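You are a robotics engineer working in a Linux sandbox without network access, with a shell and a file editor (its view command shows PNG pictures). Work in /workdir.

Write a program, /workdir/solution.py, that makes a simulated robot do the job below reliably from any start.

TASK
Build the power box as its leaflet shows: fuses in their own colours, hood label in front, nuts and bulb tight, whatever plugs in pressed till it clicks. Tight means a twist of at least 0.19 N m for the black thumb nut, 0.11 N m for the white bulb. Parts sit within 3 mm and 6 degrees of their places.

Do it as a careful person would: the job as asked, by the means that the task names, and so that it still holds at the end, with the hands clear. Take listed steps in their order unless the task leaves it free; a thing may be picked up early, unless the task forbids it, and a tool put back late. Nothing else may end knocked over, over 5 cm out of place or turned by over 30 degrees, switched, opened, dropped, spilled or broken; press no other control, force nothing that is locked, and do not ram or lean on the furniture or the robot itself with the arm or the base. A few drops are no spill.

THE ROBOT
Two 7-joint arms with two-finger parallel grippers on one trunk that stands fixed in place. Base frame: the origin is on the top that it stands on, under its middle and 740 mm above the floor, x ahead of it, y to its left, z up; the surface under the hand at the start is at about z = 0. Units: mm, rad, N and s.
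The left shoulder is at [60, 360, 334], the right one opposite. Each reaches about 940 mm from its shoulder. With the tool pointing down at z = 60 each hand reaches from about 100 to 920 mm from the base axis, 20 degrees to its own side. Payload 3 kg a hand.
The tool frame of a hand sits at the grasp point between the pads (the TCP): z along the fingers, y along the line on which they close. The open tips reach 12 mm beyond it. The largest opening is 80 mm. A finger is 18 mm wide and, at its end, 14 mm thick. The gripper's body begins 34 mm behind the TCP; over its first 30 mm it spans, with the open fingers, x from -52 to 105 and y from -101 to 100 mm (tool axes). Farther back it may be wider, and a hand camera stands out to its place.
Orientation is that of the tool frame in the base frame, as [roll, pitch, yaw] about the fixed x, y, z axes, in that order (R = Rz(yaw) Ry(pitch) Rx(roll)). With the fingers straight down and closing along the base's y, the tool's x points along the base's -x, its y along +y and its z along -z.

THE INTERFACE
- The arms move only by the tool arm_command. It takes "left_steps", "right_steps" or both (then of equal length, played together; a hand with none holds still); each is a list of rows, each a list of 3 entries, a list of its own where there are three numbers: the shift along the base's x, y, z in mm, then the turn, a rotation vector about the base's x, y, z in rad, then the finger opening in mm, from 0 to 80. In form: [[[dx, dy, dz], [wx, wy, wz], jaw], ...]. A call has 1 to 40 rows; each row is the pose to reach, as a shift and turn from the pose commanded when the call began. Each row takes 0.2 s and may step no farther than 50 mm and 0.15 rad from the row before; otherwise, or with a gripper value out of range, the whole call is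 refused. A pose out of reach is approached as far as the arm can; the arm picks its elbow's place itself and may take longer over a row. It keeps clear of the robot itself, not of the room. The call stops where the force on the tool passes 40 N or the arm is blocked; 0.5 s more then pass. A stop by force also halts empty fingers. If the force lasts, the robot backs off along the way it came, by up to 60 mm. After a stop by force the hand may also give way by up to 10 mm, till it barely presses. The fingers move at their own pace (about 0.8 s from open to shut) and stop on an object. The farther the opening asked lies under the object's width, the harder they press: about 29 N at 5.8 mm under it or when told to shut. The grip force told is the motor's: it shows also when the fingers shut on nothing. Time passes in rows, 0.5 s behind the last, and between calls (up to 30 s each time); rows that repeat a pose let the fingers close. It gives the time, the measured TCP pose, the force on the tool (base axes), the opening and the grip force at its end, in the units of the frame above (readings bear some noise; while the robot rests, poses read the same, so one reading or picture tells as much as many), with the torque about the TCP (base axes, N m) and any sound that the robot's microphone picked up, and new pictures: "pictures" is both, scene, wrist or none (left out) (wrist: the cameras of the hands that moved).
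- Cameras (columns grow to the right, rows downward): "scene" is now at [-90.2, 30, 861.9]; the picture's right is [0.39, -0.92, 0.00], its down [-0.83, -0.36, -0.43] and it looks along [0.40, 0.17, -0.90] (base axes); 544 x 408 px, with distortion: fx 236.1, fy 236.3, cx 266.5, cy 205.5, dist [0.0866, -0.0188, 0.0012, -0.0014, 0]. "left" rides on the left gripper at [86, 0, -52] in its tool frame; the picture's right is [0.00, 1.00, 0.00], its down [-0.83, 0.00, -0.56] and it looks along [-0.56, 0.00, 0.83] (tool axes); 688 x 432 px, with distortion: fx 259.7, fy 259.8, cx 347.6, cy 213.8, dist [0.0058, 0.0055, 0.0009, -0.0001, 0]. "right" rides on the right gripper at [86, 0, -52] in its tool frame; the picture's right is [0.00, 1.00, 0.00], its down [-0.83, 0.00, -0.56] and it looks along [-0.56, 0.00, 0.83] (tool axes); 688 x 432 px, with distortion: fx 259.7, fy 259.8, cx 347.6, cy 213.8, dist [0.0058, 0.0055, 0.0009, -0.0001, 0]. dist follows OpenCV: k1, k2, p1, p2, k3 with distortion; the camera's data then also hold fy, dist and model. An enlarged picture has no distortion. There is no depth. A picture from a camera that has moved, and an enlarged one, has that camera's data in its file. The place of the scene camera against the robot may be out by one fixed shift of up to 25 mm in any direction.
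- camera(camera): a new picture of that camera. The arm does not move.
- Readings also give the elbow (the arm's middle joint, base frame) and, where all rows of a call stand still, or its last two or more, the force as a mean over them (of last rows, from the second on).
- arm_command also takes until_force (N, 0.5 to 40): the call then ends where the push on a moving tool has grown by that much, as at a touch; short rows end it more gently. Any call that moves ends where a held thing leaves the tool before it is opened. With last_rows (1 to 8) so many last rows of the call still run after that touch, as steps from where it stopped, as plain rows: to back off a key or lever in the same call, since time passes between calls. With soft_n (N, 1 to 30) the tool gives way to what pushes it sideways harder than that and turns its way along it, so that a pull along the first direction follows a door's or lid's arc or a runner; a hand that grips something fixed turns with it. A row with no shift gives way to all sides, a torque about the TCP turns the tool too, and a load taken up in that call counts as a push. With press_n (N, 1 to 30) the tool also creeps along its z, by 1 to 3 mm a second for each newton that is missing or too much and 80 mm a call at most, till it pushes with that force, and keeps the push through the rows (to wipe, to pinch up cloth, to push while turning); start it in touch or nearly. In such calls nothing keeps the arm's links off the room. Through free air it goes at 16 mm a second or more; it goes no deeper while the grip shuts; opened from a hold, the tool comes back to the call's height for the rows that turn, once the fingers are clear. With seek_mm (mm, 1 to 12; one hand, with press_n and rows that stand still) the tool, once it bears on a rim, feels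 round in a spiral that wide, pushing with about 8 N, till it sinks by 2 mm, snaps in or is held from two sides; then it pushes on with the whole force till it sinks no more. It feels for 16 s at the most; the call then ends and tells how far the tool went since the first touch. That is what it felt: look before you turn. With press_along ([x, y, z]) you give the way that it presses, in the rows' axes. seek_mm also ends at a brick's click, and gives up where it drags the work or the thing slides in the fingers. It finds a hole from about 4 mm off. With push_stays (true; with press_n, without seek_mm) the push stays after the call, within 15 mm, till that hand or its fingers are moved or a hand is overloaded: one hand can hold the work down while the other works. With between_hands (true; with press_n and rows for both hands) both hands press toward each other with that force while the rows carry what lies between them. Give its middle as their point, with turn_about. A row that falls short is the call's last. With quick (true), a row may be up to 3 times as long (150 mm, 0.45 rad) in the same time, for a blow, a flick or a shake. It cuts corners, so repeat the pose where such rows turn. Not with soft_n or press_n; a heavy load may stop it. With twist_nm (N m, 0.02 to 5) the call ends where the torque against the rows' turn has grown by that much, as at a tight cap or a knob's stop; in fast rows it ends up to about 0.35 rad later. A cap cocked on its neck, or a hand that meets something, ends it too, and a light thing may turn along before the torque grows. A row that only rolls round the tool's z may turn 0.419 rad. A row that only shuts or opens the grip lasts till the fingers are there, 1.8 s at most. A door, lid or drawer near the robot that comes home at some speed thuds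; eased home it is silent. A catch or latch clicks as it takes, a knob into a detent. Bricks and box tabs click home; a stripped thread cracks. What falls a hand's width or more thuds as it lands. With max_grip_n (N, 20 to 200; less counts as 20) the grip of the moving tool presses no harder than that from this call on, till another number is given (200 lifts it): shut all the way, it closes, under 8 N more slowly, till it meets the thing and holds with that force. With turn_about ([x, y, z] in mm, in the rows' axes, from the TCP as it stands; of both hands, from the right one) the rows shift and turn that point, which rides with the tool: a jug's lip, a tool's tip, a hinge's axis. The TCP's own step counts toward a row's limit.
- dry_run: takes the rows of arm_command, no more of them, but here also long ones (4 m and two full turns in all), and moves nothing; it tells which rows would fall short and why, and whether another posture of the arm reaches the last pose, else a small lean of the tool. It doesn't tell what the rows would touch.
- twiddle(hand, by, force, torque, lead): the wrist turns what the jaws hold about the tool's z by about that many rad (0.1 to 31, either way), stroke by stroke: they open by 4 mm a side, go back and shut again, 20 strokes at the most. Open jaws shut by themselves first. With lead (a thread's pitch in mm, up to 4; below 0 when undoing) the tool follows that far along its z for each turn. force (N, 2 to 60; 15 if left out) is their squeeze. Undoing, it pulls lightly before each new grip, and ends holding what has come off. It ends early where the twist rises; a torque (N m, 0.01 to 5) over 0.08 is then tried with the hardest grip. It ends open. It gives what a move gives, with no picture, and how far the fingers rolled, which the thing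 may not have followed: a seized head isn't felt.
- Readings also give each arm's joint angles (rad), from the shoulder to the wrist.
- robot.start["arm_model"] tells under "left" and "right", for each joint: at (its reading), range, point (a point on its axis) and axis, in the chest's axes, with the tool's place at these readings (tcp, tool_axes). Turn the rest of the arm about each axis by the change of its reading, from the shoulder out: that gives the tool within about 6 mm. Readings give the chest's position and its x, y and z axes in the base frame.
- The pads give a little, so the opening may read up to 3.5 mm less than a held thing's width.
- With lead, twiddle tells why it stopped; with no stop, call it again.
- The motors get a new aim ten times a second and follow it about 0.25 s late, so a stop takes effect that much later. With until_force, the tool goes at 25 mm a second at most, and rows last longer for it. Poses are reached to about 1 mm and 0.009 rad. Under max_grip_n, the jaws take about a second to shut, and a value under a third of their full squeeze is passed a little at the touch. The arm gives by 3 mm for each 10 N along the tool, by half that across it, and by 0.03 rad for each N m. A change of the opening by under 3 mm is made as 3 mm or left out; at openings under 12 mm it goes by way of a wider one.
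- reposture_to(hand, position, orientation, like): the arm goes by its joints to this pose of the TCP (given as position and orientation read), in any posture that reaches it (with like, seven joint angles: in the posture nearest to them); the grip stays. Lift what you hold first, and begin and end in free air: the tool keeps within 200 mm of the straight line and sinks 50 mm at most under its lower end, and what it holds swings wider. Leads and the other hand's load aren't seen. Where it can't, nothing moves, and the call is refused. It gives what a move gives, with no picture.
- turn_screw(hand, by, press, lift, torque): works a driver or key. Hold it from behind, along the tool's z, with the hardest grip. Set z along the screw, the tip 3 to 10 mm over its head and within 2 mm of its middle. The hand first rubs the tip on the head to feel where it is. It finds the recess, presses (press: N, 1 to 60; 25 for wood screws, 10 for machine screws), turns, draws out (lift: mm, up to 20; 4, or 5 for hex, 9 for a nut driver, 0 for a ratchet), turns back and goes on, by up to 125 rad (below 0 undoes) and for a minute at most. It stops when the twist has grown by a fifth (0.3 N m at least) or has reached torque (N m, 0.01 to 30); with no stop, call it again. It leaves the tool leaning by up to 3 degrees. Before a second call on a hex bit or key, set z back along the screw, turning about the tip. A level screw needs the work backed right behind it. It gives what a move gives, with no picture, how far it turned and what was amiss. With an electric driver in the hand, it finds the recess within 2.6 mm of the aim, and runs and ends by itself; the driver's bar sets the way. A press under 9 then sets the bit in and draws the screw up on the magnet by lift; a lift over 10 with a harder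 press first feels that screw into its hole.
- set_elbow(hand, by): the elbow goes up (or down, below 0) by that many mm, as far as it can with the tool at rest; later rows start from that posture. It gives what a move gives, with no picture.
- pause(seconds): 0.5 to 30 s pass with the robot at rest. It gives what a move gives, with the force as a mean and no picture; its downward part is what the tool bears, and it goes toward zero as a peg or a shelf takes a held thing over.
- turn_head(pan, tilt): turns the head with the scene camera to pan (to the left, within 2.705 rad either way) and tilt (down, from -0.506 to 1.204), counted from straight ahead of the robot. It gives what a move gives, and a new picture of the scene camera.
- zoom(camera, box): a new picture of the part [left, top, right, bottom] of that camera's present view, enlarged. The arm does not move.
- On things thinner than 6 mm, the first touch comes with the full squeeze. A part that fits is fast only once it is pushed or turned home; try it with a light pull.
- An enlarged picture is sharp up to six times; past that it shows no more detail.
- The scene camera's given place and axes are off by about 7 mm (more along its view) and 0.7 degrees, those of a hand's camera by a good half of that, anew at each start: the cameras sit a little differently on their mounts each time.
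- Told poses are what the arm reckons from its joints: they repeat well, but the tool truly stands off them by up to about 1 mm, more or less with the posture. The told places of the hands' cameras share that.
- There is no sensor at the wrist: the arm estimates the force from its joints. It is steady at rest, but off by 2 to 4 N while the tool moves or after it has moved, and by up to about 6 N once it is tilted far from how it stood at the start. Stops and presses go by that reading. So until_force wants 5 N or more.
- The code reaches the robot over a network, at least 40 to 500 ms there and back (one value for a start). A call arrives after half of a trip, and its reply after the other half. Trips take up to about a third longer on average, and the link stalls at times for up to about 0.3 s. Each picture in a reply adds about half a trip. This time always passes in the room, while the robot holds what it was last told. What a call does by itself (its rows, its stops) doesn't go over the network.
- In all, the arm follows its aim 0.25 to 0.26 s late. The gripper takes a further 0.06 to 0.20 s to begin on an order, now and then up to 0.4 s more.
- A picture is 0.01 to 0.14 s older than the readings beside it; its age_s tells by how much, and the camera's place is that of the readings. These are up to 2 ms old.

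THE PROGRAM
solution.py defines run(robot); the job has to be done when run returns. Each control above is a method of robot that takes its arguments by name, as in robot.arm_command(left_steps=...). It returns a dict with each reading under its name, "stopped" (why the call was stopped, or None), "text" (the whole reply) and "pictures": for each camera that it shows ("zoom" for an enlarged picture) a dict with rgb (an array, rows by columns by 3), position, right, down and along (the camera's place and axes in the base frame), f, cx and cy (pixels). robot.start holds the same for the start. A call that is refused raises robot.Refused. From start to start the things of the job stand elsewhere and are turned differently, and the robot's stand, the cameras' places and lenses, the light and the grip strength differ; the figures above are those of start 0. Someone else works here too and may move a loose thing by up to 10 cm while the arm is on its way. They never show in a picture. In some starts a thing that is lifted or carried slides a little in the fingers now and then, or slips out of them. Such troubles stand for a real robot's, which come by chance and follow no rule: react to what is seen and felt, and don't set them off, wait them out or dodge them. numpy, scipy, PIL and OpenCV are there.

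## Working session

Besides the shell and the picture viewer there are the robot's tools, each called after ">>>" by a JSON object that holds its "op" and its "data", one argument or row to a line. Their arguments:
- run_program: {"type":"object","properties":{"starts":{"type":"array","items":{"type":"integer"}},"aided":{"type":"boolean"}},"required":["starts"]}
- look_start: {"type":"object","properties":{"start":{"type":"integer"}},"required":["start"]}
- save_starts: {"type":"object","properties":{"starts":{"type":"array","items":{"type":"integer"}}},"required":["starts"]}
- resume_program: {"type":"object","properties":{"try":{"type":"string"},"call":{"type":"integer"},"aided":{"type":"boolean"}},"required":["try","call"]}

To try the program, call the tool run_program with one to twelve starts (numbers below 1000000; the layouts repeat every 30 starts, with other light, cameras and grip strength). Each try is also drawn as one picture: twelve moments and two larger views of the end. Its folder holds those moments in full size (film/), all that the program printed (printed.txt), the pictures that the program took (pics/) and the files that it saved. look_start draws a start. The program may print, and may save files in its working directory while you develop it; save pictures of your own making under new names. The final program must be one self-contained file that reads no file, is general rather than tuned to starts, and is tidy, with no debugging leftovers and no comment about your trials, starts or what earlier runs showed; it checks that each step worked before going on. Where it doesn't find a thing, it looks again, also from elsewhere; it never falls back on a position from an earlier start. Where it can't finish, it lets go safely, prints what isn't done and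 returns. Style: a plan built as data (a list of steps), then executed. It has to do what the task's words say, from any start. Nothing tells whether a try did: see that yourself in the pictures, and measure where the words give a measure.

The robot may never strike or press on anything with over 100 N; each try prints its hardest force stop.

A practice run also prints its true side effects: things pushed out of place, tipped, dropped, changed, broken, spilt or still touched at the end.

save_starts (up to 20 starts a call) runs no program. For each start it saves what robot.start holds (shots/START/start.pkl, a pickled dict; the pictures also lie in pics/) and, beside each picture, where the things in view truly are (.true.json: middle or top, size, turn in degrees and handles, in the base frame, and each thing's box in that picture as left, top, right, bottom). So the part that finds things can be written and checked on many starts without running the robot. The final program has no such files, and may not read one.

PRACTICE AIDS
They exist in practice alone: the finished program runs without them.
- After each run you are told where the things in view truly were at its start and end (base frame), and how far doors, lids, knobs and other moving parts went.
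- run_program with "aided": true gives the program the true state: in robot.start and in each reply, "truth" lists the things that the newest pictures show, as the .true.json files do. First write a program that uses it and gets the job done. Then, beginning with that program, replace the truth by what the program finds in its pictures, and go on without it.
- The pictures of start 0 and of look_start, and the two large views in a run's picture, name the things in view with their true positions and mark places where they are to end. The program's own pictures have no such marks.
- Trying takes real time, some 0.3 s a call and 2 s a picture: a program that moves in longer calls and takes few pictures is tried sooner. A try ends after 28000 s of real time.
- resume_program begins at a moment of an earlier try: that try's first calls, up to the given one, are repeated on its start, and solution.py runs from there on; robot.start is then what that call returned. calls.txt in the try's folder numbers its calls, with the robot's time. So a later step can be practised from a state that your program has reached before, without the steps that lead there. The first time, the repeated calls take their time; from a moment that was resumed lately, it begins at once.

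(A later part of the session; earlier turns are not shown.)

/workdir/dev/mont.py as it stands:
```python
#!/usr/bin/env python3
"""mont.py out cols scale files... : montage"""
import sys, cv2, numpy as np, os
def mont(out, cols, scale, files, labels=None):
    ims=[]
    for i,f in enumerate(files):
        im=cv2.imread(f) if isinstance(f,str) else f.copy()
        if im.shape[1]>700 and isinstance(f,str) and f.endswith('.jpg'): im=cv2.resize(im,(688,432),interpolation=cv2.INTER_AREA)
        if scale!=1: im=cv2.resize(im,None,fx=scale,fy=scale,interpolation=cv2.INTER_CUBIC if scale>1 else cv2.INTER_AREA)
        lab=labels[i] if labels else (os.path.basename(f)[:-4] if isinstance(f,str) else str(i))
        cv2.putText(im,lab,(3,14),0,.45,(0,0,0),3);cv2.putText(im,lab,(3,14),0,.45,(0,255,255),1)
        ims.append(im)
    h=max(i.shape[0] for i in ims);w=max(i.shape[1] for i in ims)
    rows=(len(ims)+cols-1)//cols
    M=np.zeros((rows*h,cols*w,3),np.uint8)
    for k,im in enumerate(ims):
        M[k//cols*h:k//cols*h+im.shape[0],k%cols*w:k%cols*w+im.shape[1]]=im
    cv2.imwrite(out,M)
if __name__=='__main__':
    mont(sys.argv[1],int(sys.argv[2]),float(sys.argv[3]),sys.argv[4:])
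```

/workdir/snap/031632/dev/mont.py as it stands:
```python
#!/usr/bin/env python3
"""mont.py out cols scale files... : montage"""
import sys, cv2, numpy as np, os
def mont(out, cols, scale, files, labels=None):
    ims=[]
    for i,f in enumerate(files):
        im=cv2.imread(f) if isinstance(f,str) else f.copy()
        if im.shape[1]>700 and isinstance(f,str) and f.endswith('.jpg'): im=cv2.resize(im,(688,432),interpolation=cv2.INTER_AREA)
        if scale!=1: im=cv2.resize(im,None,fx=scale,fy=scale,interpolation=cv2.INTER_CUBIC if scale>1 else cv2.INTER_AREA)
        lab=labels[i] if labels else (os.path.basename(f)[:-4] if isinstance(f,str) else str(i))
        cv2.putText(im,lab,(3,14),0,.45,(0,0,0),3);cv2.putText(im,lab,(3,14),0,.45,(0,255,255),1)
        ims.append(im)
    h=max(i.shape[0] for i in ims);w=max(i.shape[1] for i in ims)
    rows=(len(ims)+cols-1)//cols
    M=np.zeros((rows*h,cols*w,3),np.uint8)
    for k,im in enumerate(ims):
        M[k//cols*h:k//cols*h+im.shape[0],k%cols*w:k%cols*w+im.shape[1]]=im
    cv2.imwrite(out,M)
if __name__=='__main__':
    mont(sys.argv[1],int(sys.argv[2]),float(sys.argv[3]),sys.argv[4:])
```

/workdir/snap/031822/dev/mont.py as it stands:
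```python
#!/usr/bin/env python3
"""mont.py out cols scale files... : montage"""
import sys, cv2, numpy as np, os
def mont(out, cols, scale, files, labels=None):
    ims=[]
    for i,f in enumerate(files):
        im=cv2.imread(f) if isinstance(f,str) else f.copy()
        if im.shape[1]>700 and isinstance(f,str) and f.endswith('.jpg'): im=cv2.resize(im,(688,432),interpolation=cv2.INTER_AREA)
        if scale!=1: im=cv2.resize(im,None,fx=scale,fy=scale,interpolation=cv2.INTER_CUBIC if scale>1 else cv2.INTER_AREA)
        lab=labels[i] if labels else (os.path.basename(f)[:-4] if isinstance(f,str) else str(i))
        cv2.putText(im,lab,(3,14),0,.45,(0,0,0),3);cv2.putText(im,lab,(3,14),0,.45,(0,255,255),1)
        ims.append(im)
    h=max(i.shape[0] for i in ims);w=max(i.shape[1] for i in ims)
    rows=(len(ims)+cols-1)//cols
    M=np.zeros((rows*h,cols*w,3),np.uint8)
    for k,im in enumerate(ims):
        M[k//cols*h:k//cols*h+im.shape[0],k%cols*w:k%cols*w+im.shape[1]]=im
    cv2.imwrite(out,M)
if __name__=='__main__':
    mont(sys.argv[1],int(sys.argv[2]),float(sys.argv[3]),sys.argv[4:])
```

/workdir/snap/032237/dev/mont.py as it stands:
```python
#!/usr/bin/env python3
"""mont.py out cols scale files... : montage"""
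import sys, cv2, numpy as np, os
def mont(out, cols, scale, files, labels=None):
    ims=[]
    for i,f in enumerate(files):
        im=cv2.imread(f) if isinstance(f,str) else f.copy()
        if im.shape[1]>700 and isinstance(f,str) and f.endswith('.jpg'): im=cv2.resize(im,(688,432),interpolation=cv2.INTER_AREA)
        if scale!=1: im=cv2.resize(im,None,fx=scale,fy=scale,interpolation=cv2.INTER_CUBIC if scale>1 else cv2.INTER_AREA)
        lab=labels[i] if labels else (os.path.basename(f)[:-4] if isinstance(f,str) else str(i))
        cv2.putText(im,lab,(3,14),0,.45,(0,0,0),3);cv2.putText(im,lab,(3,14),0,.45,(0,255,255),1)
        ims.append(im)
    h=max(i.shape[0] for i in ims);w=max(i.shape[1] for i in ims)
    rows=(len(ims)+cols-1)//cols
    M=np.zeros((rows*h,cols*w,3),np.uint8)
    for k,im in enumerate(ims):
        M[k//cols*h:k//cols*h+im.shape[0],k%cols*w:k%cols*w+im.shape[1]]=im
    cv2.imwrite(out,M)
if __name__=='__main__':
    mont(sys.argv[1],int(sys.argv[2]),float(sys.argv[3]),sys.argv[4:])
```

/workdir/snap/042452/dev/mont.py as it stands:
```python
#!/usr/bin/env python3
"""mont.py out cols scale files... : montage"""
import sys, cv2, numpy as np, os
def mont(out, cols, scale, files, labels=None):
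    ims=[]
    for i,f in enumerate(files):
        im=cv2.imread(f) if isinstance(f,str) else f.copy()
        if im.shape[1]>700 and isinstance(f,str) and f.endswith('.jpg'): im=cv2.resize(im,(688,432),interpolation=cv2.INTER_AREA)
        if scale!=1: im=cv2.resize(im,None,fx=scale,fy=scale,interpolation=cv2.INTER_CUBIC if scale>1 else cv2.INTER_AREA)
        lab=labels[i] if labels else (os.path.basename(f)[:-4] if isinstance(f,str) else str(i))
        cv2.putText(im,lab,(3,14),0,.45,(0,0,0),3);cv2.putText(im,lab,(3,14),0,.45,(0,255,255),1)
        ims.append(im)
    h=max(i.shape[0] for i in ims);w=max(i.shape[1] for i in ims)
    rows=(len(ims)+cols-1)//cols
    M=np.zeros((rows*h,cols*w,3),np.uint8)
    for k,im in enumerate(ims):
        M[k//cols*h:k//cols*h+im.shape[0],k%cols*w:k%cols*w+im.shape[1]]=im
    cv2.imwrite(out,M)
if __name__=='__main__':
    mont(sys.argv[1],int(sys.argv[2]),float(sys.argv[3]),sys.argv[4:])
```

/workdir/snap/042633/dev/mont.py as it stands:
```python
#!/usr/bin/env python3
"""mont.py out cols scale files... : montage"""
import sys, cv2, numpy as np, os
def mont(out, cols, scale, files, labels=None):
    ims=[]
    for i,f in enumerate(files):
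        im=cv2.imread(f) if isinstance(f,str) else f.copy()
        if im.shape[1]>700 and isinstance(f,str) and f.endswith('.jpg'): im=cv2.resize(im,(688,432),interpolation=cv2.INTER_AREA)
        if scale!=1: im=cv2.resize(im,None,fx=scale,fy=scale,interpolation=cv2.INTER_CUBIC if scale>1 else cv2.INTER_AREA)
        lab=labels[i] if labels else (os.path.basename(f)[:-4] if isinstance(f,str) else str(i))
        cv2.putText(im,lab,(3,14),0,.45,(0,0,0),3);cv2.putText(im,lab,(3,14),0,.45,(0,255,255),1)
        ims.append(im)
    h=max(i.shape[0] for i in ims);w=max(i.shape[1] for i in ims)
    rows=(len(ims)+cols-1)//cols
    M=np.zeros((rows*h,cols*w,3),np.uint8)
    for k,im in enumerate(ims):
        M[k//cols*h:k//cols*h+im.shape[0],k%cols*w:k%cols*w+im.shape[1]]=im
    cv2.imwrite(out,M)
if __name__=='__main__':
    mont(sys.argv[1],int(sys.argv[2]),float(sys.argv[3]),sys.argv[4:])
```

>>> {"op": "run_program", "data": {
  "starts": [53,139,25,21,141,22,80,59,26,207]
}}

```text
start 53: the program ran to its end; ended at 144 s after 102 calls; force stops 0; side effects: none; picture: runs/070_start53/film.png
truly, at the start (base frame, mm): power box chassis middle [290.0, 148.0, 51.0], turned -94.0 degrees; large blue cell middle [269.0, -367.0, 34.0], turned 175.0 degrees; large blue cell middle [377.0, -47.0, 34.0], turned -63.0 degrees; large blue cell middle [352.0, -339.0, 34.0], turned -116.0 degrees; large blue cell middle [151.0, -246.0, 34.0], turned 133.0 degrees; large blue cell middle [175.0, -67.0, 34.0], turned 56.0 degrees; large blue cell middle [492.0, -336.0, 34.0], turned 168.0 degrees; contact plate middle [478.0, 266.0, 9.0], turned -97.0 degrees; red fuse middle [447.0, 53.0, 15.0], turned 42.0 degrees; blue fuse middle [460.0, -162.0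, 26.0], turned 177.0 degrees; yellow relay middle [156.0, -177.0, 20.0], turned -18.0 degrees; charger board middle [477.0, -199.0, 34.0], turned -93.0 degrees; black thumb nut middle [414.0, 135.0, 8.0], turned -114.0 degrees; black thumb nut middle [412.0, 74.0, 8.0], turned 72.0 degrees; orange hood middle [291.0, 569.0, 68.0], turned -62.0 degrees; red isolator plug middle [475.0, -250.0, 27.0], turned -93.0 degrees
truly, at the end (base frame, mm): power box chassis middle [290.0, 148.0, 51.0], turned -94.0 degrees; large blue cell middle [269.0, -367.0, 34.0], turned 175.0 degrees; large blue cell middle [377.0, -47.0, 34.0], turned -63.0 degrees; large blue cell middle [352.0, -339.0, 34.0], turned -116.0 degrees; large blue cell middle [151.0, -246.0, 34.0], turned 133.0 degrees; large blue cell middle [175.0, -67.0, 34.0], turned 56.0 degrees; large blue cell middle [492.0, -336.0, 34.0], turned 168.0 degrees; contact plate middle [478.0, 266.0, 9.0], turned -97.0 degrees; red fuse middle [447.0, 53.0, 15.0], turned 42.0 degrees; blue fuse middle [460.0, -162.0, 26.0], turned 177.0 degrees; yellow relay middle [156.0, -177.0, 20.0], turned -18.0 degrees; charger board middle [478.0, -198.0, 34.0], turned -93.0 degrees; black thumb nut middle [414.0, 135.0, 8.0], turned -114.0 degrees; black thumb nut middle [412.0, 74.0, 8.0], turned 72.0 degrees; orange hood middle [291.0, 569.0, 68.0], turned -62.0 degrees; red isolator plug middle [475.0, -249.0, 27.0], turned -93.0 degrees
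layout 23
rack z 0 sup 0.26 shown 176
rack z 10 sup 0.63 shown 172
rack z -0 sup 0.22 shown 166
rack z 10 sup 0.68 shown 165
rack z 0 sup 0.26 shown 174
rack z 10 sup 0.69 shown 146
False
calls 102 cpu 35

start 139: the program ran to its end; ended at 162 s after 144 calls; force stops 0; side effects: none; picture: runs/070_start139/film.png
truly, at the start (base frame, mm): power box chassis middle [301.0, 239.0, 51.0], turned -85.0 degrees; large blue cell middle [170.0, 176.0, 34.0], turned -81.0 degrees; large blue cell middle [320.0, -58.0, 34.0], turned 60.0 degrees; large blue cell middle [108.0, 25.0, 34.0], turned 171.0 degrees; large blue cell middle [406.0, -274.0, 34.0], turned -169.0 degrees; large blue cell middle [609.0, -104.0, 34.0], turned -69.0 degrees; large blue cell middle [263.0, -284.0, 34.0], turned 92.0 degrees; contact plate middle [463.0, 360.0, 9.0], turned -91.0 degrees; red fuse middle [464.0, 74.0, 25.0], turned -90.0 degrees; blue fuse middle [465.0, -46.0, 25.0], turned 77.0 degrees; yellow relay middle [389.0, -194.0, 20.0], turned 71.0 degrees; charger board middle [463.0, -95.0, 34.0], turned -90.0 degrees; black thumb nut middle [456.0, 212.0, 8.0], turned -38.0 degrees; black thumb nut middle [427.0, 142.0, 8.0], turned -71.0 degrees; orange hood middle [276.0, 610.0, 68.0], turned 164.0 degrees; red isolator plug middle [462.0, -146.0, 27.0], turned -90.0 degrees
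truly, at the end (base frame, mm): power box chassis middle [301.0, 239.0, 51.0], turned -85.0 degrees; large blue cell middle [170.0, 176.0, 34.0], turned -81.0 degrees; large blue cell middle [320.0, -58.0, 34.0], turned 60.0 degrees; large blue cell middle [108.0, 25.0, 34.0], turned 171.0 degrees; large blue cell middle [406.0, -274.0, 34.0], turned -169.0 degrees; large blue cell middle [609.0, -104.0, 34.0], turned -69.0 degrees; large blue cell middle [263.0, -284.0, 34.0], turned 92.0 degrees; contact plate middle [463.0, 360.0, 9.0], turned -91.0 degrees; red fuse middle [266.0, 157.0, 35.0], turned -85.0 degrees; blue fuse middle [350.0, 164.0, 35.0], turned 95.0 degrees; yellow relay middle [389.0, -194.0, 20.0], turned 71.0 degrees; charger board middle [312.0, 120.0, 43.0], turned -85.0 degrees; black thumb nut middle [456.0, 212.0, 8.0], turned -38.0 degrees; black thumb nut middle [427.0, 142.0, 8.0], turned -71.0 degrees; orange hood middle [276.0, 610.0, 68.0], turned 164.0 degrees; red isolator plug middle [462.0, -146.0, 27.0], turned -90.0 degrees
layout 19
rack z 0 sup 0.62 shown 133
rack z 10 sup 0.48 shown 128
rack z 0 sup 0.61 shown 172
rack z 50 sup 0.25 shown 135
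rack z -0 sup 0.56 shown 214
rack z 10 sup 0.31 shown 235
rack z -0 sup 0.61 shown 227
rack z 50 sup 0.12 shown 177
rack z 0 sup 0.60 shown 346
rack z 10 sup 0.39 shown 341
rack z 0 sup 0.69 shown 284
rack z 50 sup 0.13 shown 229
[True, True, True]
calls 144 cpu 46

start 25: the program ran to its end; ended at 188 s after 163 calls; force stops 0; side effects: none; picture: runs/070_start25/film.png
truly, at the start (base frame, mm): power box chassis middle [298.0, -39.0, 51.0], turned -90.0 degrees; large blue cell middle [176.0, 35.0, 34.0], turned -36.0 degrees; large blue cell middle [664.0, -313.0, 34.0], turned 177.0 degrees; large blue cell middle [411.0, -583.0, 34.0], turned 106.0 degrees; large blue cell middle [320.0, -595.0, 34.0], turned 109.0 degrees; large blue cell middle [317.0, -346.0, 34.0], turned -111.0 degrees; large blue cell middle [232.0, -566.0, 34.0], turned 77.0 degrees; contact plate middle [441.0, 51.0, 9.0], turned -84.0 degrees; red fuse middle [462.0, -205.0, 25.0], turned -90.0 degrees; blue fuse middle [462.0, -265.0, 25.0], turned -90.0 degrees; yellow relay middle [579.0, -473.0, 20.0], turned 87.0 degrees; charger board middle [461.0, -374.0, 34.0], turned -90.0 degrees; black thumb nut middle [464.0, -73.0, 8.0], turned -117.0 degrees; black thumb nut middle [411.0, -99.0, 8.0], turned 34.0 degrees; orange hood middle [345.0, 331.0, 68.0], turned -96.0 degrees; red isolator plug middle [461.0, -425.0, 27.0], turned -90.0 degrees
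truly, at the end (base frame, mm): power box chassis middle [299.0, -39.0, 51.0], turned -90.0 degrees; large blue cell middle [176.0, 35.0, 34.0], turned -36.0 degrees; large blue cell middle [664.0, -313.0, 34.0], turned 177.0 degrees; large blue cell middle [411.0, -583.0, 34.0], turned 106.0 degrees; large blue cell middle [320.0, -595.0, 34.0], turned 109.0 degrees; large blue cell middle [317.0, -346.0, 34.0], turned -111.0 degrees; contact plate middle [441.0, 51.0, 9.0], turned -84.0 degrees; red fuse middle [256.0, -118.0, 35.0], turned 90.0 degrees; blue fuse middle [340.0, -116.0, 35.0], turned -90.0 degrees; yellow relay middle [579.0, -473.0, 20.0], turned 87.0 degrees; charger board middle [298.0, -158.0, 43.0], turned 90.0 degrees; black thumb nut middle [411.0, -99.0, 8.0], turned 34.0 degrees; orange hood middle [345.0, 331.0, 68.0], turned -96.0 degrees; red isolator plug middle [461.0, -425.0, 27.0], turned -90.0 degrees; white bulb middle [394.0, -509.0, 33.0], turned -144.0 degrees; wooden fuse holder middle [461.0, -315.0, 10.0], turned -90.0 degrees
layout 25
rack z 1 sup 0.66 shown 241
rack z 11 sup 0.48 shown 258
rack z 1 sup 0.63 shown 252
rack z 51 sup 0.02 shown 166
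rack z 1 sup 0.58 shown 213
rack z 11 sup 0.27 shown 239
rack z 1 sup 0.67 shown 211
rack z 51 sup 0.27 shown 231
rack z 1 sup 0.71 shown 245
rack z 11 sup 0.39 shown 245
rack z 1 sup 0.75 shown 309
rack z 51 sup 0.21 shown 346
[True, True, True]
calls 163 cpu 40

start 21: the program ran to its end; ended at 488 s after 454 calls; force stops 0; side effects: bb bulb on the floor; picture: runs/070_start21/film.png
truly, at the start (base frame, mm): power box chassis middle [218.0, 111.0, 51.0], turned 176.0 degrees; large blue cell middle [237.0, -209.0, 34.0], turned -71.0 degrees; large blue cell middle [558.0, -294.0, 34.0], turned -50.0 degrees; large blue cell middle [539.0, -357.0, 34.0], turned -30.0 degrees; large blue cell middle [308.0, -87.0, 34.0], turned -39.0 degrees; large blue cell middle [240.0, -50.0, 34.0], turned -10.0 degrees; large blue cell middle [310.0, -248.0, 34.0], turned 2.0 degrees; contact plate middle [460.0, 205.0, 9.0], turned -73.0 degrees; red fuse middle [333.0, -200.0, 5.0], turned -12.0 degrees; blue fuse middle [434.0, -197.0, 25.0], turned -92.0 degrees; yellow relay middle [188.0, -98.0, 20.0], turned -83.0 degrees; charger board middle [430.0, -305.0, 34.0], turned -92.0 degrees; black thumb nut middle [481.0, -10.0, 8.0], turned -99.0 degrees; black thumb nut middle [428.0, 60.0, 8.0], turned -102.0 degrees; orange hood middle [364.0, 477.0, 68.0], turned -60.0 degrees; red isolator plug middle [407.0, -457.0, 21.0], turned 58.0 degrees
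truly, at the end (base frame, mm): power box chassis middle [218.0, 111.0, 51.0], turned 176.0 degrees; large blue cell middle [237.0, -209.0, 34.0], turned -71.0 degrees; large blue cell middle [558.0, -294.0, 34.0], turned -50.0 degrees; large blue cell middle [539.0, -357.0, 34.0], turned -30.0 degrees; large blue cell middle [308.0, -87.0, 34.0], turned -39.0 degrees; large blue cell middle [240.0, -50.0, 34.0], turned -10.0 degrees; large blue cell middle [310.0, -248.0, 34.0], turned 2.0 degrees; contact plate middle [460.0, 205.0, 9.0], turned -73.0 degrees; red fuse middle [333.0, -200.0, 5.0], turned -12.0 degrees; blue fuse middle [434.0, -197.0, 25.0], turned -92.0 degrees; yellow relay middle [188.0, -98.0, 20.0], turned -83.0 degrees; charger board middle [430.0, -305.0, 34.0], turned -92.0 degrees; black thumb nut middle [481.0, -10.0, 8.0], turned -99.0 degrees; black thumb nut middle [428.0, 60.0, 8.0], turned -102.0 degrees; orange hood middle [364.0, 472.0, 68.0], turned -59.0 degrees; red isolator plug middle [407.0, -457.0, 21.0], turned 58.0 degrees
layout 21
!! the bulb lies otherwise than was thought
rack z 1 sup 0.66 shown 95
rack z 11 sup 0.53 shown 68
rack z 1 sup 0.57 shown 130
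rack z 51 sup 0.21 shown 104
!! the bulb had shifted in the fingers
!! the bulb lies otherwise than was thought
!! the way in isn't as planned
!! the bulb is nowhere to be seen
!! the bulb is nowhere to be seen
!! the bulb is nowhere to be seen
!! the bulb is nowhere to be seen
Traceback (most recent call last):
  File "/workdir/snap/042633/dev/../src/90_job.py", line 364, in find_again
    self.relocate(thing)
    ~~~~~~~~~~~~~^^^^^^^
  File "/workdir/snap/042633/dev/harness.py", line 53, in <lambda>
    f=getattr(cls,name); setattr(cls,name,lambda *a,**k:g(f,*a,**k))
                                                        ~^^^^^^^^^^
  File "/workdir/snap/042633/dev/harness.py", line 88, in _
    log('--',name,*['%s cost %.1f jaw %.0f %s'%(x.arm.side,x.cost,x.jaw,x.tool) if isinstance(x,Way) else '%s %s'%(x.kind.name,x.frame) if isinstance(x,Thing) else '' for x in a],'cpu %.0f'%time.process_time()); return f(b,*a)
                                                                                                                                                                                                                           ~^^^^^^
  File "/workdir/snap/042633/dev/../src/85_lookout.py", line 173, in relocate
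    raise Setback(f"the {kind.name} is nowhere to be seen")
core.Setback: the bulb is nowhere to be seen

During handling of the above exception, another exception occurred:

Traceback (most recent call last):
  File "/workdir/snap/042633/dev/harness.py", line 248, in bulbtest
    try: b.advance(PLAN[15])
         ~~~~~~~~~^^^^^^^^^^
  File "/workdir/snap/042633/dev/harness.py", line 53, in <lambda>
    f=getattr(cls,name); setattr(cls,name,lambda *a,**k:g(f,*a,**k))
                                                        ~^^^^^^^^^^
  File "/workdir/snap/042633/dev/harness.py", line 95, in _
    if G['sb']>G.get('maxsb',25): raise RuntimeError('too many setbacks')
                                  ^^^^^^^^^^^^^^^^^^^^^^^^^^^^^^^^^^^^^^^
RuntimeError: too many setbacks
calls 454 cpu 139

start 141: the program ran to its end; ended at 457 s after 404 calls; force stops 0; side effects: none; picture: runs/070_start141/film.png
truly, at the start (base frame, mm): power box chassis middle [218.0, 111.0, 51.0], turned 176.0 degrees; large blue cell middle [237.0, -209.0, 34.0], turned -71.0 degrees; large blue cell middle [558.0, -294.0, 34.0], turned -50.0 degrees; large blue cell middle [539.0, -357.0, 34.0], turned -30.0 degrees; large blue cell middle [308.0, -87.0, 34.0], turned -39.0 degrees; large blue cell middle [240.0, -50.0, 34.0], turned -10.0 degrees; large blue cell middle [310.0, -248.0, 34.0], turned 2.0 degrees; contact plate middle [460.0, 205.0, 9.0], turned -73.0 degrees; red fuse middle [333.0, -200.0, 5.0], turned -12.0 degrees; blue fuse middle [434.0, -197.0, 25.0], turned -92.0 degrees; yellow relay middle [188.0, -98.0, 20.0], turned -83.0 degrees; charger board middle [430.0, -305.0, 34.0], turned -92.0 degrees; black thumb nut middle [481.0, -10.0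, 8.0], turned -99.0 degrees; black thumb nut middle [428.0, 60.0, 8.0], turned -102.0 degrees; orange hood middle [364.0, 477.0, 68.0], turned -60.0 degrees; red isolator plug middle [407.0, -457.0, 21.0], turned 58.0 degrees
truly, at the end (base frame, mm): power box chassis middle [218.0, 111.0, 51.0], turned 176.0 degrees; large blue cell middle [237.0, -209.0, 34.0], turned -71.0 degrees; large blue cell middle [558.0, -294.0, 34.0], turned -50.0 degrees; large blue cell middle [539.0, -357.0, 34.0], turned -30.0 degrees; large blue cell middle [308.0, -87.0, 34.0], turned -39.0 degrees; large blue cell middle [240.0, -50.0, 34.0], turned -10.0 degrees; large blue cell middle [310.0, -248.0, 34.0], turned 2.0 degrees; contact plate middle [460.0, 205.0, 9.0], turned -73.0 degrees; red fuse middle [333.0, -200.0, 5.0], turned -12.0 degrees; blue fuse middle [434.0, -197.0, 25.0], turned -92.0 degrees; yellow relay middle [188.0, -98.0, 20.0], turned -83.0 degrees; charger board middle [430.0, -305.0, 34.0], turned -92.0 degrees; black thumb nut middle [481.0, -10.0, 8.0], turned -99.0 degrees; black thumb nut middle [428.0, 60.0, 8.0], turned -102.0 degrees; orange hood middle [367.0, 474.0, 68.0], turned -60.0 degrees; red isolator plug middle [407.0, -457.0, 21.0], turned 58.0 degrees
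layout 21
!! the bulb lies otherwise than was thought
rack z 0 sup 0.69 shown 150
rack z 10 sup 0.31 shown 152
rack z 0 sup 0.76 shown 230
rack z 50 sup 0.15 shown 391
!! the bulb didn't go in
!! the bulb lies otherwise than was thought
!! the bulb lies otherwise than was thought
!! the bulb lies otherwise than was thought
!! the bulb is nowhere to be seen
!! the bulb is nowhere to be seen
!! the bulb is nowhere to be seen
Traceback (most recent call last):
  File "/workdir/snap/042633/dev/../src/90_job.py", line 364, in find_again
    self.relocate(thing)
    ~~~~~~~~~~~~~^^^^^^^
  File "/workdir/snap/042633/dev/harness.py", line 53, in <lambda>
    f=getattr(cls,name); setattr(cls,name,lambda *a,**k:g(f,*a,**k))
                                                        ~^^^^^^^^^^
  File "/workdir/snap/042633/dev/harness.py", line 88, in _
    log('--',name,*['%s cost %.1f jaw %.0f %s'%(x.arm.side,x.cost,x.jaw,x.tool) if isinstance(x,Way) else '%s %s'%(x.kind.name,x.frame) if isinstance(x,Thing) else '' for x in a],'cpu %.0f'%time.process_time()); return f(b,*a)
                                                                                                                                                                                                                           ~^^^^^^
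  File "/workdir/snap/042633/dev/../src/85_lookout.py", line 173, in relocate
    raise Setback(f"the {kind.name} is nowhere to be seen")
core.Setback: the bulb is nowhere to be seen

During handling of the above exception, another exception occurred:

Traceback (most recent call last):
  File "/workdir/snap/042633/dev/harness.py", line 248, in bulbtest
    try: b.advance(PLAN[15])
         ~~~~~~~~~^^^^^^^^^^
  File "/workdir/snap/042633/dev/harness.py", line 53, in <lambda>
    f=getattr(cls,name); setattr(cls,name,lambda *a,**k:g(f,*a,**k))
                                                        ~^^^^^^^^^^
  File "/workdir/snap/042633/dev/harness.py", line 95, in _
    if G['sb']>G.get('maxsb',25): raise RuntimeError('too many setbacks')
                                  ^^^^^^^^^^^^^^^^^^^^^^^^^^^^^^^^^^^^^^^
RuntimeError: too many setbacks
calls 404 cpu 132

start 22: the program ran to its end; ended at 99 s after 70 calls; force stops 0; side effects: none; picture: runs/070_start22/film.png
truly, at the start (base frame, mm): power box chassis middle [261.0, 180.0, 51.0], turned -100.0 degrees; large blue cell middle [622.0, -210.0, 34.0], turned -10.0 degrees; large blue cell middle [173.0, -104.0, 34.0], turned -24.0 degrees; large blue cell middle [179.0, -44.0, 34.0], turned 152.0 degrees; large blue cell middle [266.0, -86.0, 34.0], turned -30.0 degrees; large blue cell middle [327.0, -18.0, 34.0], turned 168.0 degrees; large blue cell middle [358.0, -127.0, 34.0], turned -146.0 degrees; contact plate middle [442.0, 233.0, 9.0], turned -113.0 degrees; red fuse middle [445.0, -70.0, 25.0], turned -90.0 degrees; blue fuse middle [445.0, -130.0, 25.0], turned -90.0 degrees; yellow relay middle [268.0, -228.0, 20.0], turned 75.0 degrees; charger board middle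 [445.0, -239.0, 34.0], turned -90.0 degrees; black thumb nut middle [410.0, 95.0, 8.0], turned 173.0 degrees; black thumb nut middle [495.0, 68.0, 8.0], turned -56.0 degrees; orange hood middle [286.0, 520.0, 68.0], turned 137.0 degrees; red isolator plug middle [553.0, -227.0, 21.0], turned -172.0 degrees
truly, at the end (base frame, mm): power box chassis middle [261.0, 180.0, 51.0], turned -100.0 degrees; large blue cell middle [622.0, -210.0, 34.0], turned -10.0 degrees; large blue cell middle [173.0, -104.0, 34.0], turned -24.0 degrees; large blue cell middle [179.0, -44.0, 34.0], turned 152.0 degrees; large blue cell middle [266.0, -86.0, 34.0], turned -30.0 degrees; large blue cell middle [327.0, -18.0, 34.0], turned 168.0 degrees; large blue cell middle [358.0, -127.0, 34.0], turned -146.0 degrees; contact plate middle [442.0, 233.0, 9.0], turned -113.0 degrees; red fuse middle [445.0, -70.0, 25.0], turned -90.0 degrees; blue fuse middle [445.0, -130.0, 25.0], turned -90.0 degrees; yellow relay middle [268.0, -228.0, 20.0], turned 75.0 degrees; charger board middle [445.0, -239.0, 34.0], turned -90.0 degrees; black thumb nut middle [410.0, 95.0, 8.0], turned 173.0 degrees; black thumb nut middle [495.0, 68.0, 8.0], turned -56.0 degrees; orange hood middle [286.0, 520.0, 68.0], turned 137.0 degrees; red isolator plug middle [553.0, -227.0, 21.0], turned -172.0 degrees
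layout 22
in [0.2 0.1 9.4] [-120.     0.2    0.3]
calls 70 cpu 32

start 80: the program ran to its end; ended at 85 s after 69 calls; force stops 0; side effects: none; picture: runs/070_start80/film.png
truly, at the start (base frame, mm): power box chassis middle [258.0, 131.0, 51.0], turned -77.0 degrees; large blue cell middle [161.0, -142.0, 34.0], turned 136.0 degrees; large blue cell middle [344.0, -189.0, 34.0], turned -87.0 degrees; large blue cell middle [97.0, 46.0, 34.0], turned 79.0 degrees; large blue cell middle [328.0, -64.0, 34.0], turned -88.0 degrees; large blue cell middle [544.0, -187.0, 34.0], turned 22.0 degrees; large blue cell middle [272.0, -175.0, 34.0], turned -74.0 degrees; contact plate middle [427.0, 239.0, 9.0], turned -94.0 degrees; red fuse middle [445.0, -20.0, 25.0], turned -90.0 degrees; blue fuse middle [445.0, -80.0, 25.0], turned -90.0 degrees; yellow relay middle [516.0, 28.0, 20.0], turned 106.0 degrees; charger board middle [445.0, -189.0, 34.0], turned -90.0 degrees; black thumb nut middle [399.0, 74.0, 8.0], turned -107.0 degrees; black thumb nut middle [443.0, 70.0, 8.0], turned 0.0 degrees; orange hood middle [314.0, 535.0, 68.0], turned 52.0 degrees; red isolator plug middle [462.0, -306.0, 21.0], turned -105.0 degrees
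truly, at the end (base frame, mm): power box chassis middle [258.0, 131.0, 51.0], turned -77.0 degrees; large blue cell middle [161.0, -142.0, 34.0], turned 136.0 degrees; large blue cell middle [344.0, -189.0, 34.0], turned -87.0 degrees; large blue cell middle [97.0, 46.0, 34.0], turned 79.0 degrees; large blue cell middle [328.0, -64.0, 34.0], turned -88.0 degrees; large blue cell middle [544.0, -187.0, 34.0], turned 22.0 degrees; large blue cell middle [272.0, -175.0, 34.0], turned -74.0 degrees; contact plate middle [427.0, 239.0, 9.0], turned -94.0 degrees; red fuse middle [445.0, -20.0, 25.0], turned -90.0 degrees; blue fuse middle [445.0, -80.0, 25.0], turned -90.0 degrees; yellow relay middle [516.0, 28.0, 20.0], turned 106.0 degrees; charger board middle [445.0, -189.0, 34.0], turned -90.0 degrees; black thumb nut middle [399.0, 74.0, 8.0], turned -107.0 degrees; black thumb nut middle [443.0, 70.0, 8.0], turned 0.0 degrees; orange hood middle [313.0, 535.0, 68.0], turned 52.0 degrees; red isolator plug middle [462.0, -306.0, 21.0], turned -105.0 degrees
layout 20
in [0.5 0.3 9.7] [-60.    0.6  -0. ]
calls 69 cpu 51

start 59: the program ran to its end; ended at 109 s after 70 calls; force stops 0; side effects: none; picture: runs/070_start59/film.png
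truly, at the start (base frame, mm): power box chassis middle [309.0, 243.0, 51.0], turned -90.0 degrees; large blue cell middle [173.0, 78.0, 34.0], turned -117.0 degrees; large blue cell middle [590.0, -56.0, 34.0], turned 10.0 degrees; large blue cell middle [88.0, -8.0, 34.0], turned 79.0 degrees; large blue cell middle [559.0, 16.0, 34.0], turned -40.0 degrees; large blue cell middle [594.0, -140.0, 34.0], turned 55.0 degrees; large blue cell middle [502.0, -229.0, 34.0], turned 113.0 degrees; contact plate middle [451.0, 390.0, 9.0], turned -92.0 degrees; red fuse middle [443.0, 84.0, 25.0], turned -89.0 degrees; blue fuse middle [444.0, 24.0, 25.0], turned -89.0 degrees; yellow relay middle [483.0, 270.0, 20.0], turned -122.0 degrees; charger board middle [445.0, -85.0, 34.0], turned -89.0 degrees; black thumb nut middle [417.0, 240.0, 8.0], turned -83.0 degrees; black thumb nut middle [496.0, 215.0, 8.0], turned -81.0 degrees; orange hood middle [471.0, 648.0, 68.0], turned -153.0 degrees; red isolator plug middle [446.0, -136.0, 27.0], turned -89.0 degrees
truly, at the end (base frame, mm): power box chassis middle [309.0, 243.0, 51.0], turned -90.0 degrees; large blue cell middle [173.0, 78.0, 34.0], turned -117.0 degrees; large blue cell middle [590.0, -56.0, 34.0], turned 10.0 degrees; large blue cell middle [88.0, -8.0, 34.0], turned 79.0 degrees; large blue cell middle [559.0, 16.0, 34.0], turned -40.0 degrees; large blue cell middle [594.0, -140.0, 34.0], turned 55.0 degrees; large blue cell middle [502.0, -229.0, 34.0], turned 113.0 degrees; contact plate middle [451.0, 390.0, 9.0], turned -92.0 degrees; red fuse middle [443.0, 84.0, 25.0], turned -89.0 degrees; blue fuse middle [444.0, 24.0, 25.0], turned -89.0 degrees; yellow relay middle [483.0, 270.0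, 20.0], turned -122.0 degrees; charger board middle [445.0, -85.0, 34.0], turned -89.0 degrees; black thumb nut middle [417.0, 240.0, 8.0], turned -83.0 degrees; black thumb nut middle [496.0, 215.0, 8.0], turned -81.0 degrees; orange hood middle [471.0, 648.0, 68.0], turned -153.0 degrees; red isolator plug middle [446.0, -136.0, 27.0], turned -89.0 degrees
layout 29
!! the bulb lies otherwise than was thought
in [0.4 0.2 9.4] [-89.8   0.3   0.2]
calls 70 cpu 36

start 26: the program ran to its end; ended at 102 s after 69 calls; force stops 0; side effects: none; picture: runs/070_start26/film.png
truly, at the start (base frame, mm): power box chassis middle [227.0, 138.0, 51.0], turned 62.0 degrees; large blue cell middle [187.0, -141.0, 34.0], turned 83.0 degrees; large blue cell middle [330.0, -382.0, 34.0], turned -120.0 degrees; large blue cell middle [198.0, -216.0, 34.0], turned -146.0 degrees; large blue cell middle [610.0, -100.0, 34.0], turned 54.0 degrees; large blue cell middle [238.0, -83.0, 34.0], turned -82.0 degrees; large blue cell middle [258.0, -344.0, 34.0], turned -72.0 degrees; contact plate middle [467.0, 381.0, 9.0], turned 71.0 degrees; red fuse middle [454.0, -21.0, 25.0], turned -90.0 degrees; blue fuse middle [454.0, -81.0, 25.0], turned -90.0 degrees; yellow relay middle [407.0, 209.0, 20.0], turned 37.0 degrees; charger board middle [454.0, -190.0, 34.0], turned -90.0 degrees; black thumb nut middle [456.0, 147.0, 8.0], turned 85.0 degrees; black thumb nut middle [393.0, 111.0, 8.0], turned -71.0 degrees; orange hood middle [277.0, 479.0, 68.0], turned -80.0 degrees; red isolator plug middle [531.0, -312.0, 21.0], turned 138.0 degrees
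truly, at the end (base frame, mm): power box chassis middle [227.0, 138.0, 51.0], turned 62.0 degrees; large blue cell middle [187.0, -141.0, 34.0], turned 83.0 degrees; large blue cell middle [330.0, -382.0, 34.0], turned -120.0 degrees; large blue cell middle [198.0, -216.0, 34.0], turned -146.0 degrees; large blue cell middle [610.0, -100.0, 34.0], turned 54.0 degrees; large blue cell middle [238.0, -83.0, 34.0], turned -82.0 degrees; large blue cell middle [258.0, -344.0, 34.0], turned -72.0 degrees; contact plate middle [467.0, 381.0, 9.0], turned 71.0 degrees; red fuse middle [454.0, -21.0, 25.0], turned -90.0 degrees; blue fuse middle [454.0, -81.0, 25.0], turned -90.0 degrees; yellow relay middle [407.0, 209.0, 20.0], turned 37.0 degrees; charger board middle [454.0, -190.0, 34.0], turned -90.0 degrees; black thumb nut middle [456.0, 147.0, 8.0], turned 85.0 degrees; black thumb nut middle [393.0, 111.0, 8.0], turned -71.0 degrees; orange hood middle [277.0, 479.0, 68.0], turned -80.0 degrees; red isolator plug middle [531.0, -312.0, 21.0], turned 138.0 degrees
layout 26
Traceback (most recent call last):
  File "/workdir/snap/042633/dev/harness.py", line 242, in bulbtest
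    log('@@ setup',best.cost); b.shift(t,best); break
                               ~~~~~~~^^^^^^^^
  File "/workdir/snap/042633/dev/harness.py", line 53, in <lambda>
    f=getattr(cls,name); setattr(cls,name,lambda *a,**k:g(f,*a,**k))
                                                        ~^^^^^^^^^^
  File "/workdir/snap/042633/dev/harness.py", line 176, in _
    def _(f,b,*a,name=name): log('--',name,a[0].kind.name,a[0].frame); return f(b,*a)
                                                                              ~^^^^^^
  File "/workdir/snap/042633/dev/../src/90_job.py", line 179, in shift
    arm, rest = transfer.take.arm, transfer.leave.tool @ transfer.take.tool.inv @ thing.frame
                ^^^^^^^^^^^^^^^^^
AttributeError: 'NoneType' object has no attribute 'arm'
calls 69 cpu 43

start 207: the program ran to its end; ended at 101 s after 63 calls; force stops 0; side effects: none; picture: runs/070_start207/film.png
truly, at the start (base frame, mm): power box chassis middle [264.0, 253.0, 51.0], turned -87.0 degrees; large blue cell middle [105.0, -116.0, 34.0], turned -120.0 degrees; large blue cell middle [89.0, 183.0, 34.0], turned -90.0 degrees; large blue cell middle [245.0, -148.0, 34.0], turned -80.0 degrees; large blue cell middle [192.0, -63.0, 34.0], turned -16.0 degrees; large blue cell middle [520.0, -106.0, 34.0], turned -70.0 degrees; large blue cell middle [540.0, -195.0, 34.0], turned -117.0 degrees; contact plate middle [414.0, 343.0, 9.0], turned -97.0 degrees; red fuse middle [395.0, 30.0, 25.0], turned -90.0 degrees; blue fuse middle [395.0, -30.0, 25.0], turned -90.0 degrees; yellow relay middle [41.0, 94.0, 20.0], turned -53.0 degrees; charger board middle [395.0, -139.0, 34.0], turned -90.0 degrees; black thumb nut middle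 [440.0, 130.0, 8.0], turned -131.0 degrees; black thumb nut middle [327.0, 30.0, 8.0], turned -119.0 degrees; orange hood middle [269.0, 594.0, 68.0], turned 92.0 degrees; red isolator plug middle [468.0, -192.0, 21.0], turned -170.0 degrees
truly, at the end (base frame, mm): power box chassis middle [264.0, 253.0, 51.0], turned -87.0 degrees; large blue cell middle [105.0, -116.0, 34.0], turned -120.0 degrees; large blue cell middle [89.0, 183.0, 34.0], turned -90.0 degrees; large blue cell middle [245.0, -148.0, 34.0], turned -80.0 degrees; large blue cell middle [192.0, -63.0, 34.0], turned -16.0 degrees; large blue cell middle [520.0, -106.0, 34.0], turned -70.0 degrees; contact plate middle [414.0, 343.0, 9.0], turned -97.0 degrees; yellow relay middle [41.0, 94.0, 20.0], turned -53.0 degrees; black thumb nut middle [440.0, 130.0, 8.0], turned -131.0 degrees; black thumb nut middle [327.0, 30.0, 8.0], turned -119.0 degrees; orange hood middle [269.0, 594.0, 68.0], turned 92.0 degrees; red isolator plug middle [468.0, -192.0, 21.0], turned -170.0 degrees; white bulb middle [267.0, -27.0, 19.0], turned 60.0 degrees; wooden fuse holder middle [395.0, -80.0, 10.0], turned -90.0 degrees; wooden bulb holder middle [255.0, -220.0, 11.0], turned -90.0 degrees; power box leaflet middle [598.0, 184.0, 133.0], turned -90.0 degrees
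layout 27
Traceback (most recent call last):
  File "/workdir/snap/042633/dev/harness.py", line 242, in bulbtest
    log('@@ setup',best.cost); b.shift(t,best); break
                               ~~~~~~~^^^^^^^^
  File "/workdir/snap/042633/dev/harness.py", line 53, in <lambda>
    f=getattr(cls,name); setattr(cls,name,lambda *a,**k:g(f,*a,**k))
                                                        ~^^^^^^^^^^
  File "/workdir/snap/042633/dev/harness.py", line 176, in _
    def _(f,b,*a,name=name): log('--',name,a[0].kind.name,a[0].frame); return f(b,*a)
                                                                              ~^^^^^^
  File "/workdir/snap/042633/dev/../src/90_job.py", line 179, in shift
    arm, rest = transfer.take.arm, transfer.leave.tool @ transfer.take.tool.inv @ thing.frame
                ^^^^^^^^^^^^^^^^^
AttributeError: 'NoneType' object has no attribute 'arm'
calls 63 cpu 37
```

```bash
cd /workdir; for s in 21 141; do echo == $s; grep -E "^--|!!|^   (refit|fit|near|find)" runs/070_start$s/log.txt | grep -v "relocate\|find_again" | grep -E "^--|!!|bulb" | cut -c1-135 | head -42; done
```

```text
== 21
-- take bulb [ 330.3 -360.     6.2] [89.5  0.2 68. ] left cost 0.3 jaw 51 [ 370.9 -360.3   24.5] [ 179.6   -8.  -180. ] cpu 33
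   fit check_neighbours bulb stand 0.70 n115 [-1.2 -0.8 -0.4  0.  -0.   0.7] 
!! SETBACK the bulb lies otherwise than was thought
-- take bulb [ 407.4 -346.3    6.2] [ 84.  -48.3 -55.7] left cost 1.0 jaw 51 [ 369.9 -360.6   24.5] [ 20.9   7.  180. ] cpu 35
   fit check_neighbours bulb stand 0.74 n238 [-0.4  0.9  0.5  0.1  0.   0.8] 
   fit reach_for bulb 0.62 n320 [-0.   0.4 -0.1 -0.  -0.  -0.4] 
   fit check_hold bulb 0.34 0.34 0.34 n264 [0. 0. 0. 0. 0. 0.] FAILED
-- deliver  bulb [ 407.7 -345.1   56.9] [ 83.6 -48.3 -55.8] cpu 37
   fit check_hold bulb 0.16 0.39 0.40 n262 [0. 0. 0. 0. 0. 0.] FAILED
-- put_aside   cpu 38
-- set_down left cost 0.1 jaw 48 [423.2  -5.   24.3] [152.2   7.4 172.4] cpu 39
   fit check_hold bulb 0.18 0.38 0.39 n263 [0. 0. 0. 0. 0. 0.] FAILED
   fit set_down bulb 0.42 n288 [-0.2  0.2 -0.2  0.   0.1 -1.1] 
!! SETBACK the bulb had shifted in the fingers
-- take bulb [388.7  15.3   6.1] [-141.5  -41.   -60.4] left cost 0.2 jaw 51 [424.2  -6.   24. ] [ 148.9  -30.6 -180. ] cpu 41
!! SETBACK the bulb lies otherwise than was thought
-- take bulb [450.7 -35.6   6.2] [-138.6    0.3   68. ] left cost 0.2 jaw 51 [423.5  -4.8  24.3] [-48.5 -23.  180. ] cpu 42
   fit reach_for bulb 0.50 n498 [ 0.1  0.3 -0.3 -0.1  0.  -0.7] 
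   fit check_hold bulb 0.51 0.51 0.43 n238 [ 0.4  0.3  0.3 -0.1 -0.1 -0.3] 
-- deliver  bulb [452.  -34.4  56.2] [-138.6    1.    68.6] cpu 44
   fit check_hold bulb 0.43 0.44 0.51 n235 [  2.1   1.8   0.1   8.8 -12.2  -0.2] 
!! SETBACK the way in isn't as planned
-- deliver  bulb [327.4 564.6 160.1] [-59.9   1.5  15. ] cpu 45
   fit check_hold bulb 0.49 0.54 0.54 n271 [ 0.3  0.  -0.1  0.1 -0.1  0. ] 
   fit check_hold bulb 0.52 0.56 0.56 n270 [0.  0.1 0.2 0.  0.  0. ] 
   fit inspect bulb 0.24 0.29 n219 [0. 0. 0. 0. 0. 0.] FAILED
!! SETBACK the bulb is nowhere to be seen
!! SETBACK the bulb is nowhere to be seen
!! SETBACK the bulb is nowhere to be seen
!! SETBACK the bulb is nowhere to be seen
!! SETBACK the bulb is nowhere to be seen
== 141
-- take bulb [ 329.5 -359.9    6.2] [89.5  0.1 68. ] left cost 0.3 jaw 51 [ 370.1 -360.3   24.5] [ 179.5   -8.  -180. ] cpu 32
   fit check_neighbours bulb stand 0.71 n125 [-0.2 -0.7 -0.3  0.  -0.   0.4] 
!! SETBACK the bulb lies otherwise than was thought
-- take bulb [ 409.8 -363.9    6.2] [ 89.5  10.  -67.6] left cost 0.4 jaw 51 [ 369.1 -360.6   24.4] [ -4.6 -15.5 180. ] cpu 34
   fit check_neighbours bulb stand 0.63 n265 [ 0.8  1.  -0.7  0.1  0.1  0.2] 
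   fit reach_for bulb 0.67 n345 [ 1.   0.3 -0.  -0.   0.3 -0.4] 
   fit check_hold bulb 0.30 0.30 0.29 n260 [0. 0. 0. 0. 0. 0.] FAILED
-- deliver  bulb [ 411.2 -365.4   56.5] [ 88.4  10.4 -67.4] cpu 36
   fit check_hold bulb 0.41 0.43 0.44 n262 [-0. -0.  0. -0.  0. -0.] 
-- put_aside   cpu 36
-- set_down left cost 0.1 jaw 49 [423.9  -5.1  23.8] [152.9 -15.6 176. ] cpu 38
   fit check_hold bulb 0.23 0.34 0.45 n256 [  3.2  -1.2  -5.8 -11.5 -22.2  -1.8] 
   fit set_down bulb 0.42 n296 [-0.6  5.8  0.1 -0.  -0.   1.8] 
!! SETBACK the bulb didn't go in
-- take bulb [390.8  18.8   6.2] [-112.4   13.9  -67.3] left cost 0.5 jaw 51 [427.5  -0.8  24.1] [151.8 -38.  180. ] cpu 39
!! SETBACK the bulb lies otherwise than was thought
-- take bulb [452.1 -30.3   6.2] [-91.6 -62.1  36.8] left cost 0.2 jaw 51 [426.5   1.8  24.3] [ -51.4  -23.  -180. ] cpu 40
!! SETBACK the bulb lies otherwise than was thought
-- take bulb [453.   32.7   6.2] [-29.9 -20.4  66.4] left cost 0.6 jaw 51 [427.1   0.2  24.1] [  51.4  -38.  -180. ] cpu 42
!! SETBACK the bulb lies otherwise than was thought
-- take bulb [465.3 -13.6   6.2] [-85.1 -48.   56. ] left cost 1.2 jaw 51 [427.1   1.7  24.3] [-21.8 -23.  180. ] cpu 45
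   fit reach_for bulb 0.46 n492 [ 0.1 -0.2 -0.1 -0.1 -0.2  0.5] 
   fit check_hold bulb 0.38 0.36 0.48 n258 [  0.4   0.7   2.   -5.4 -14.9   0.3] 
-- deliver  bulb [467.1 -14.8  66.8] [-106.6  -52.6   80.1] cpu 47
   fit check_hold bulb 0.39 0.51 0.51 n270 [ 0.9 -0.3 -0.1 -1.6 -0.3  0.1] 
   fit check_hold bulb 0.49 0.53 0.53 n274 [-0.1  0.1  0.2  0.  -0.  -0. ] 
   fit inspect bulb 0.19 0.31 n219 [0. 0. 0. 0. 0. 0.] FAILED
!! SETBACK the bulb is nowhere to be seen
!! SETBACK the bulb is nowhere to be seen
!! SETBACK the bulb is nowhere to be seen
!! SETBACK the bulb is nowhere to be seen
```

```bash
cd /workdir; python dev/mont.py /tmp/m21.png 8 0.25 $(ls runs/070_start21/s*.jpg | grep -i bulb | head -24) $(ls runs/070_start141/s*.jpg | grep -i bulb | head -32)
```

```text
(no output)
```

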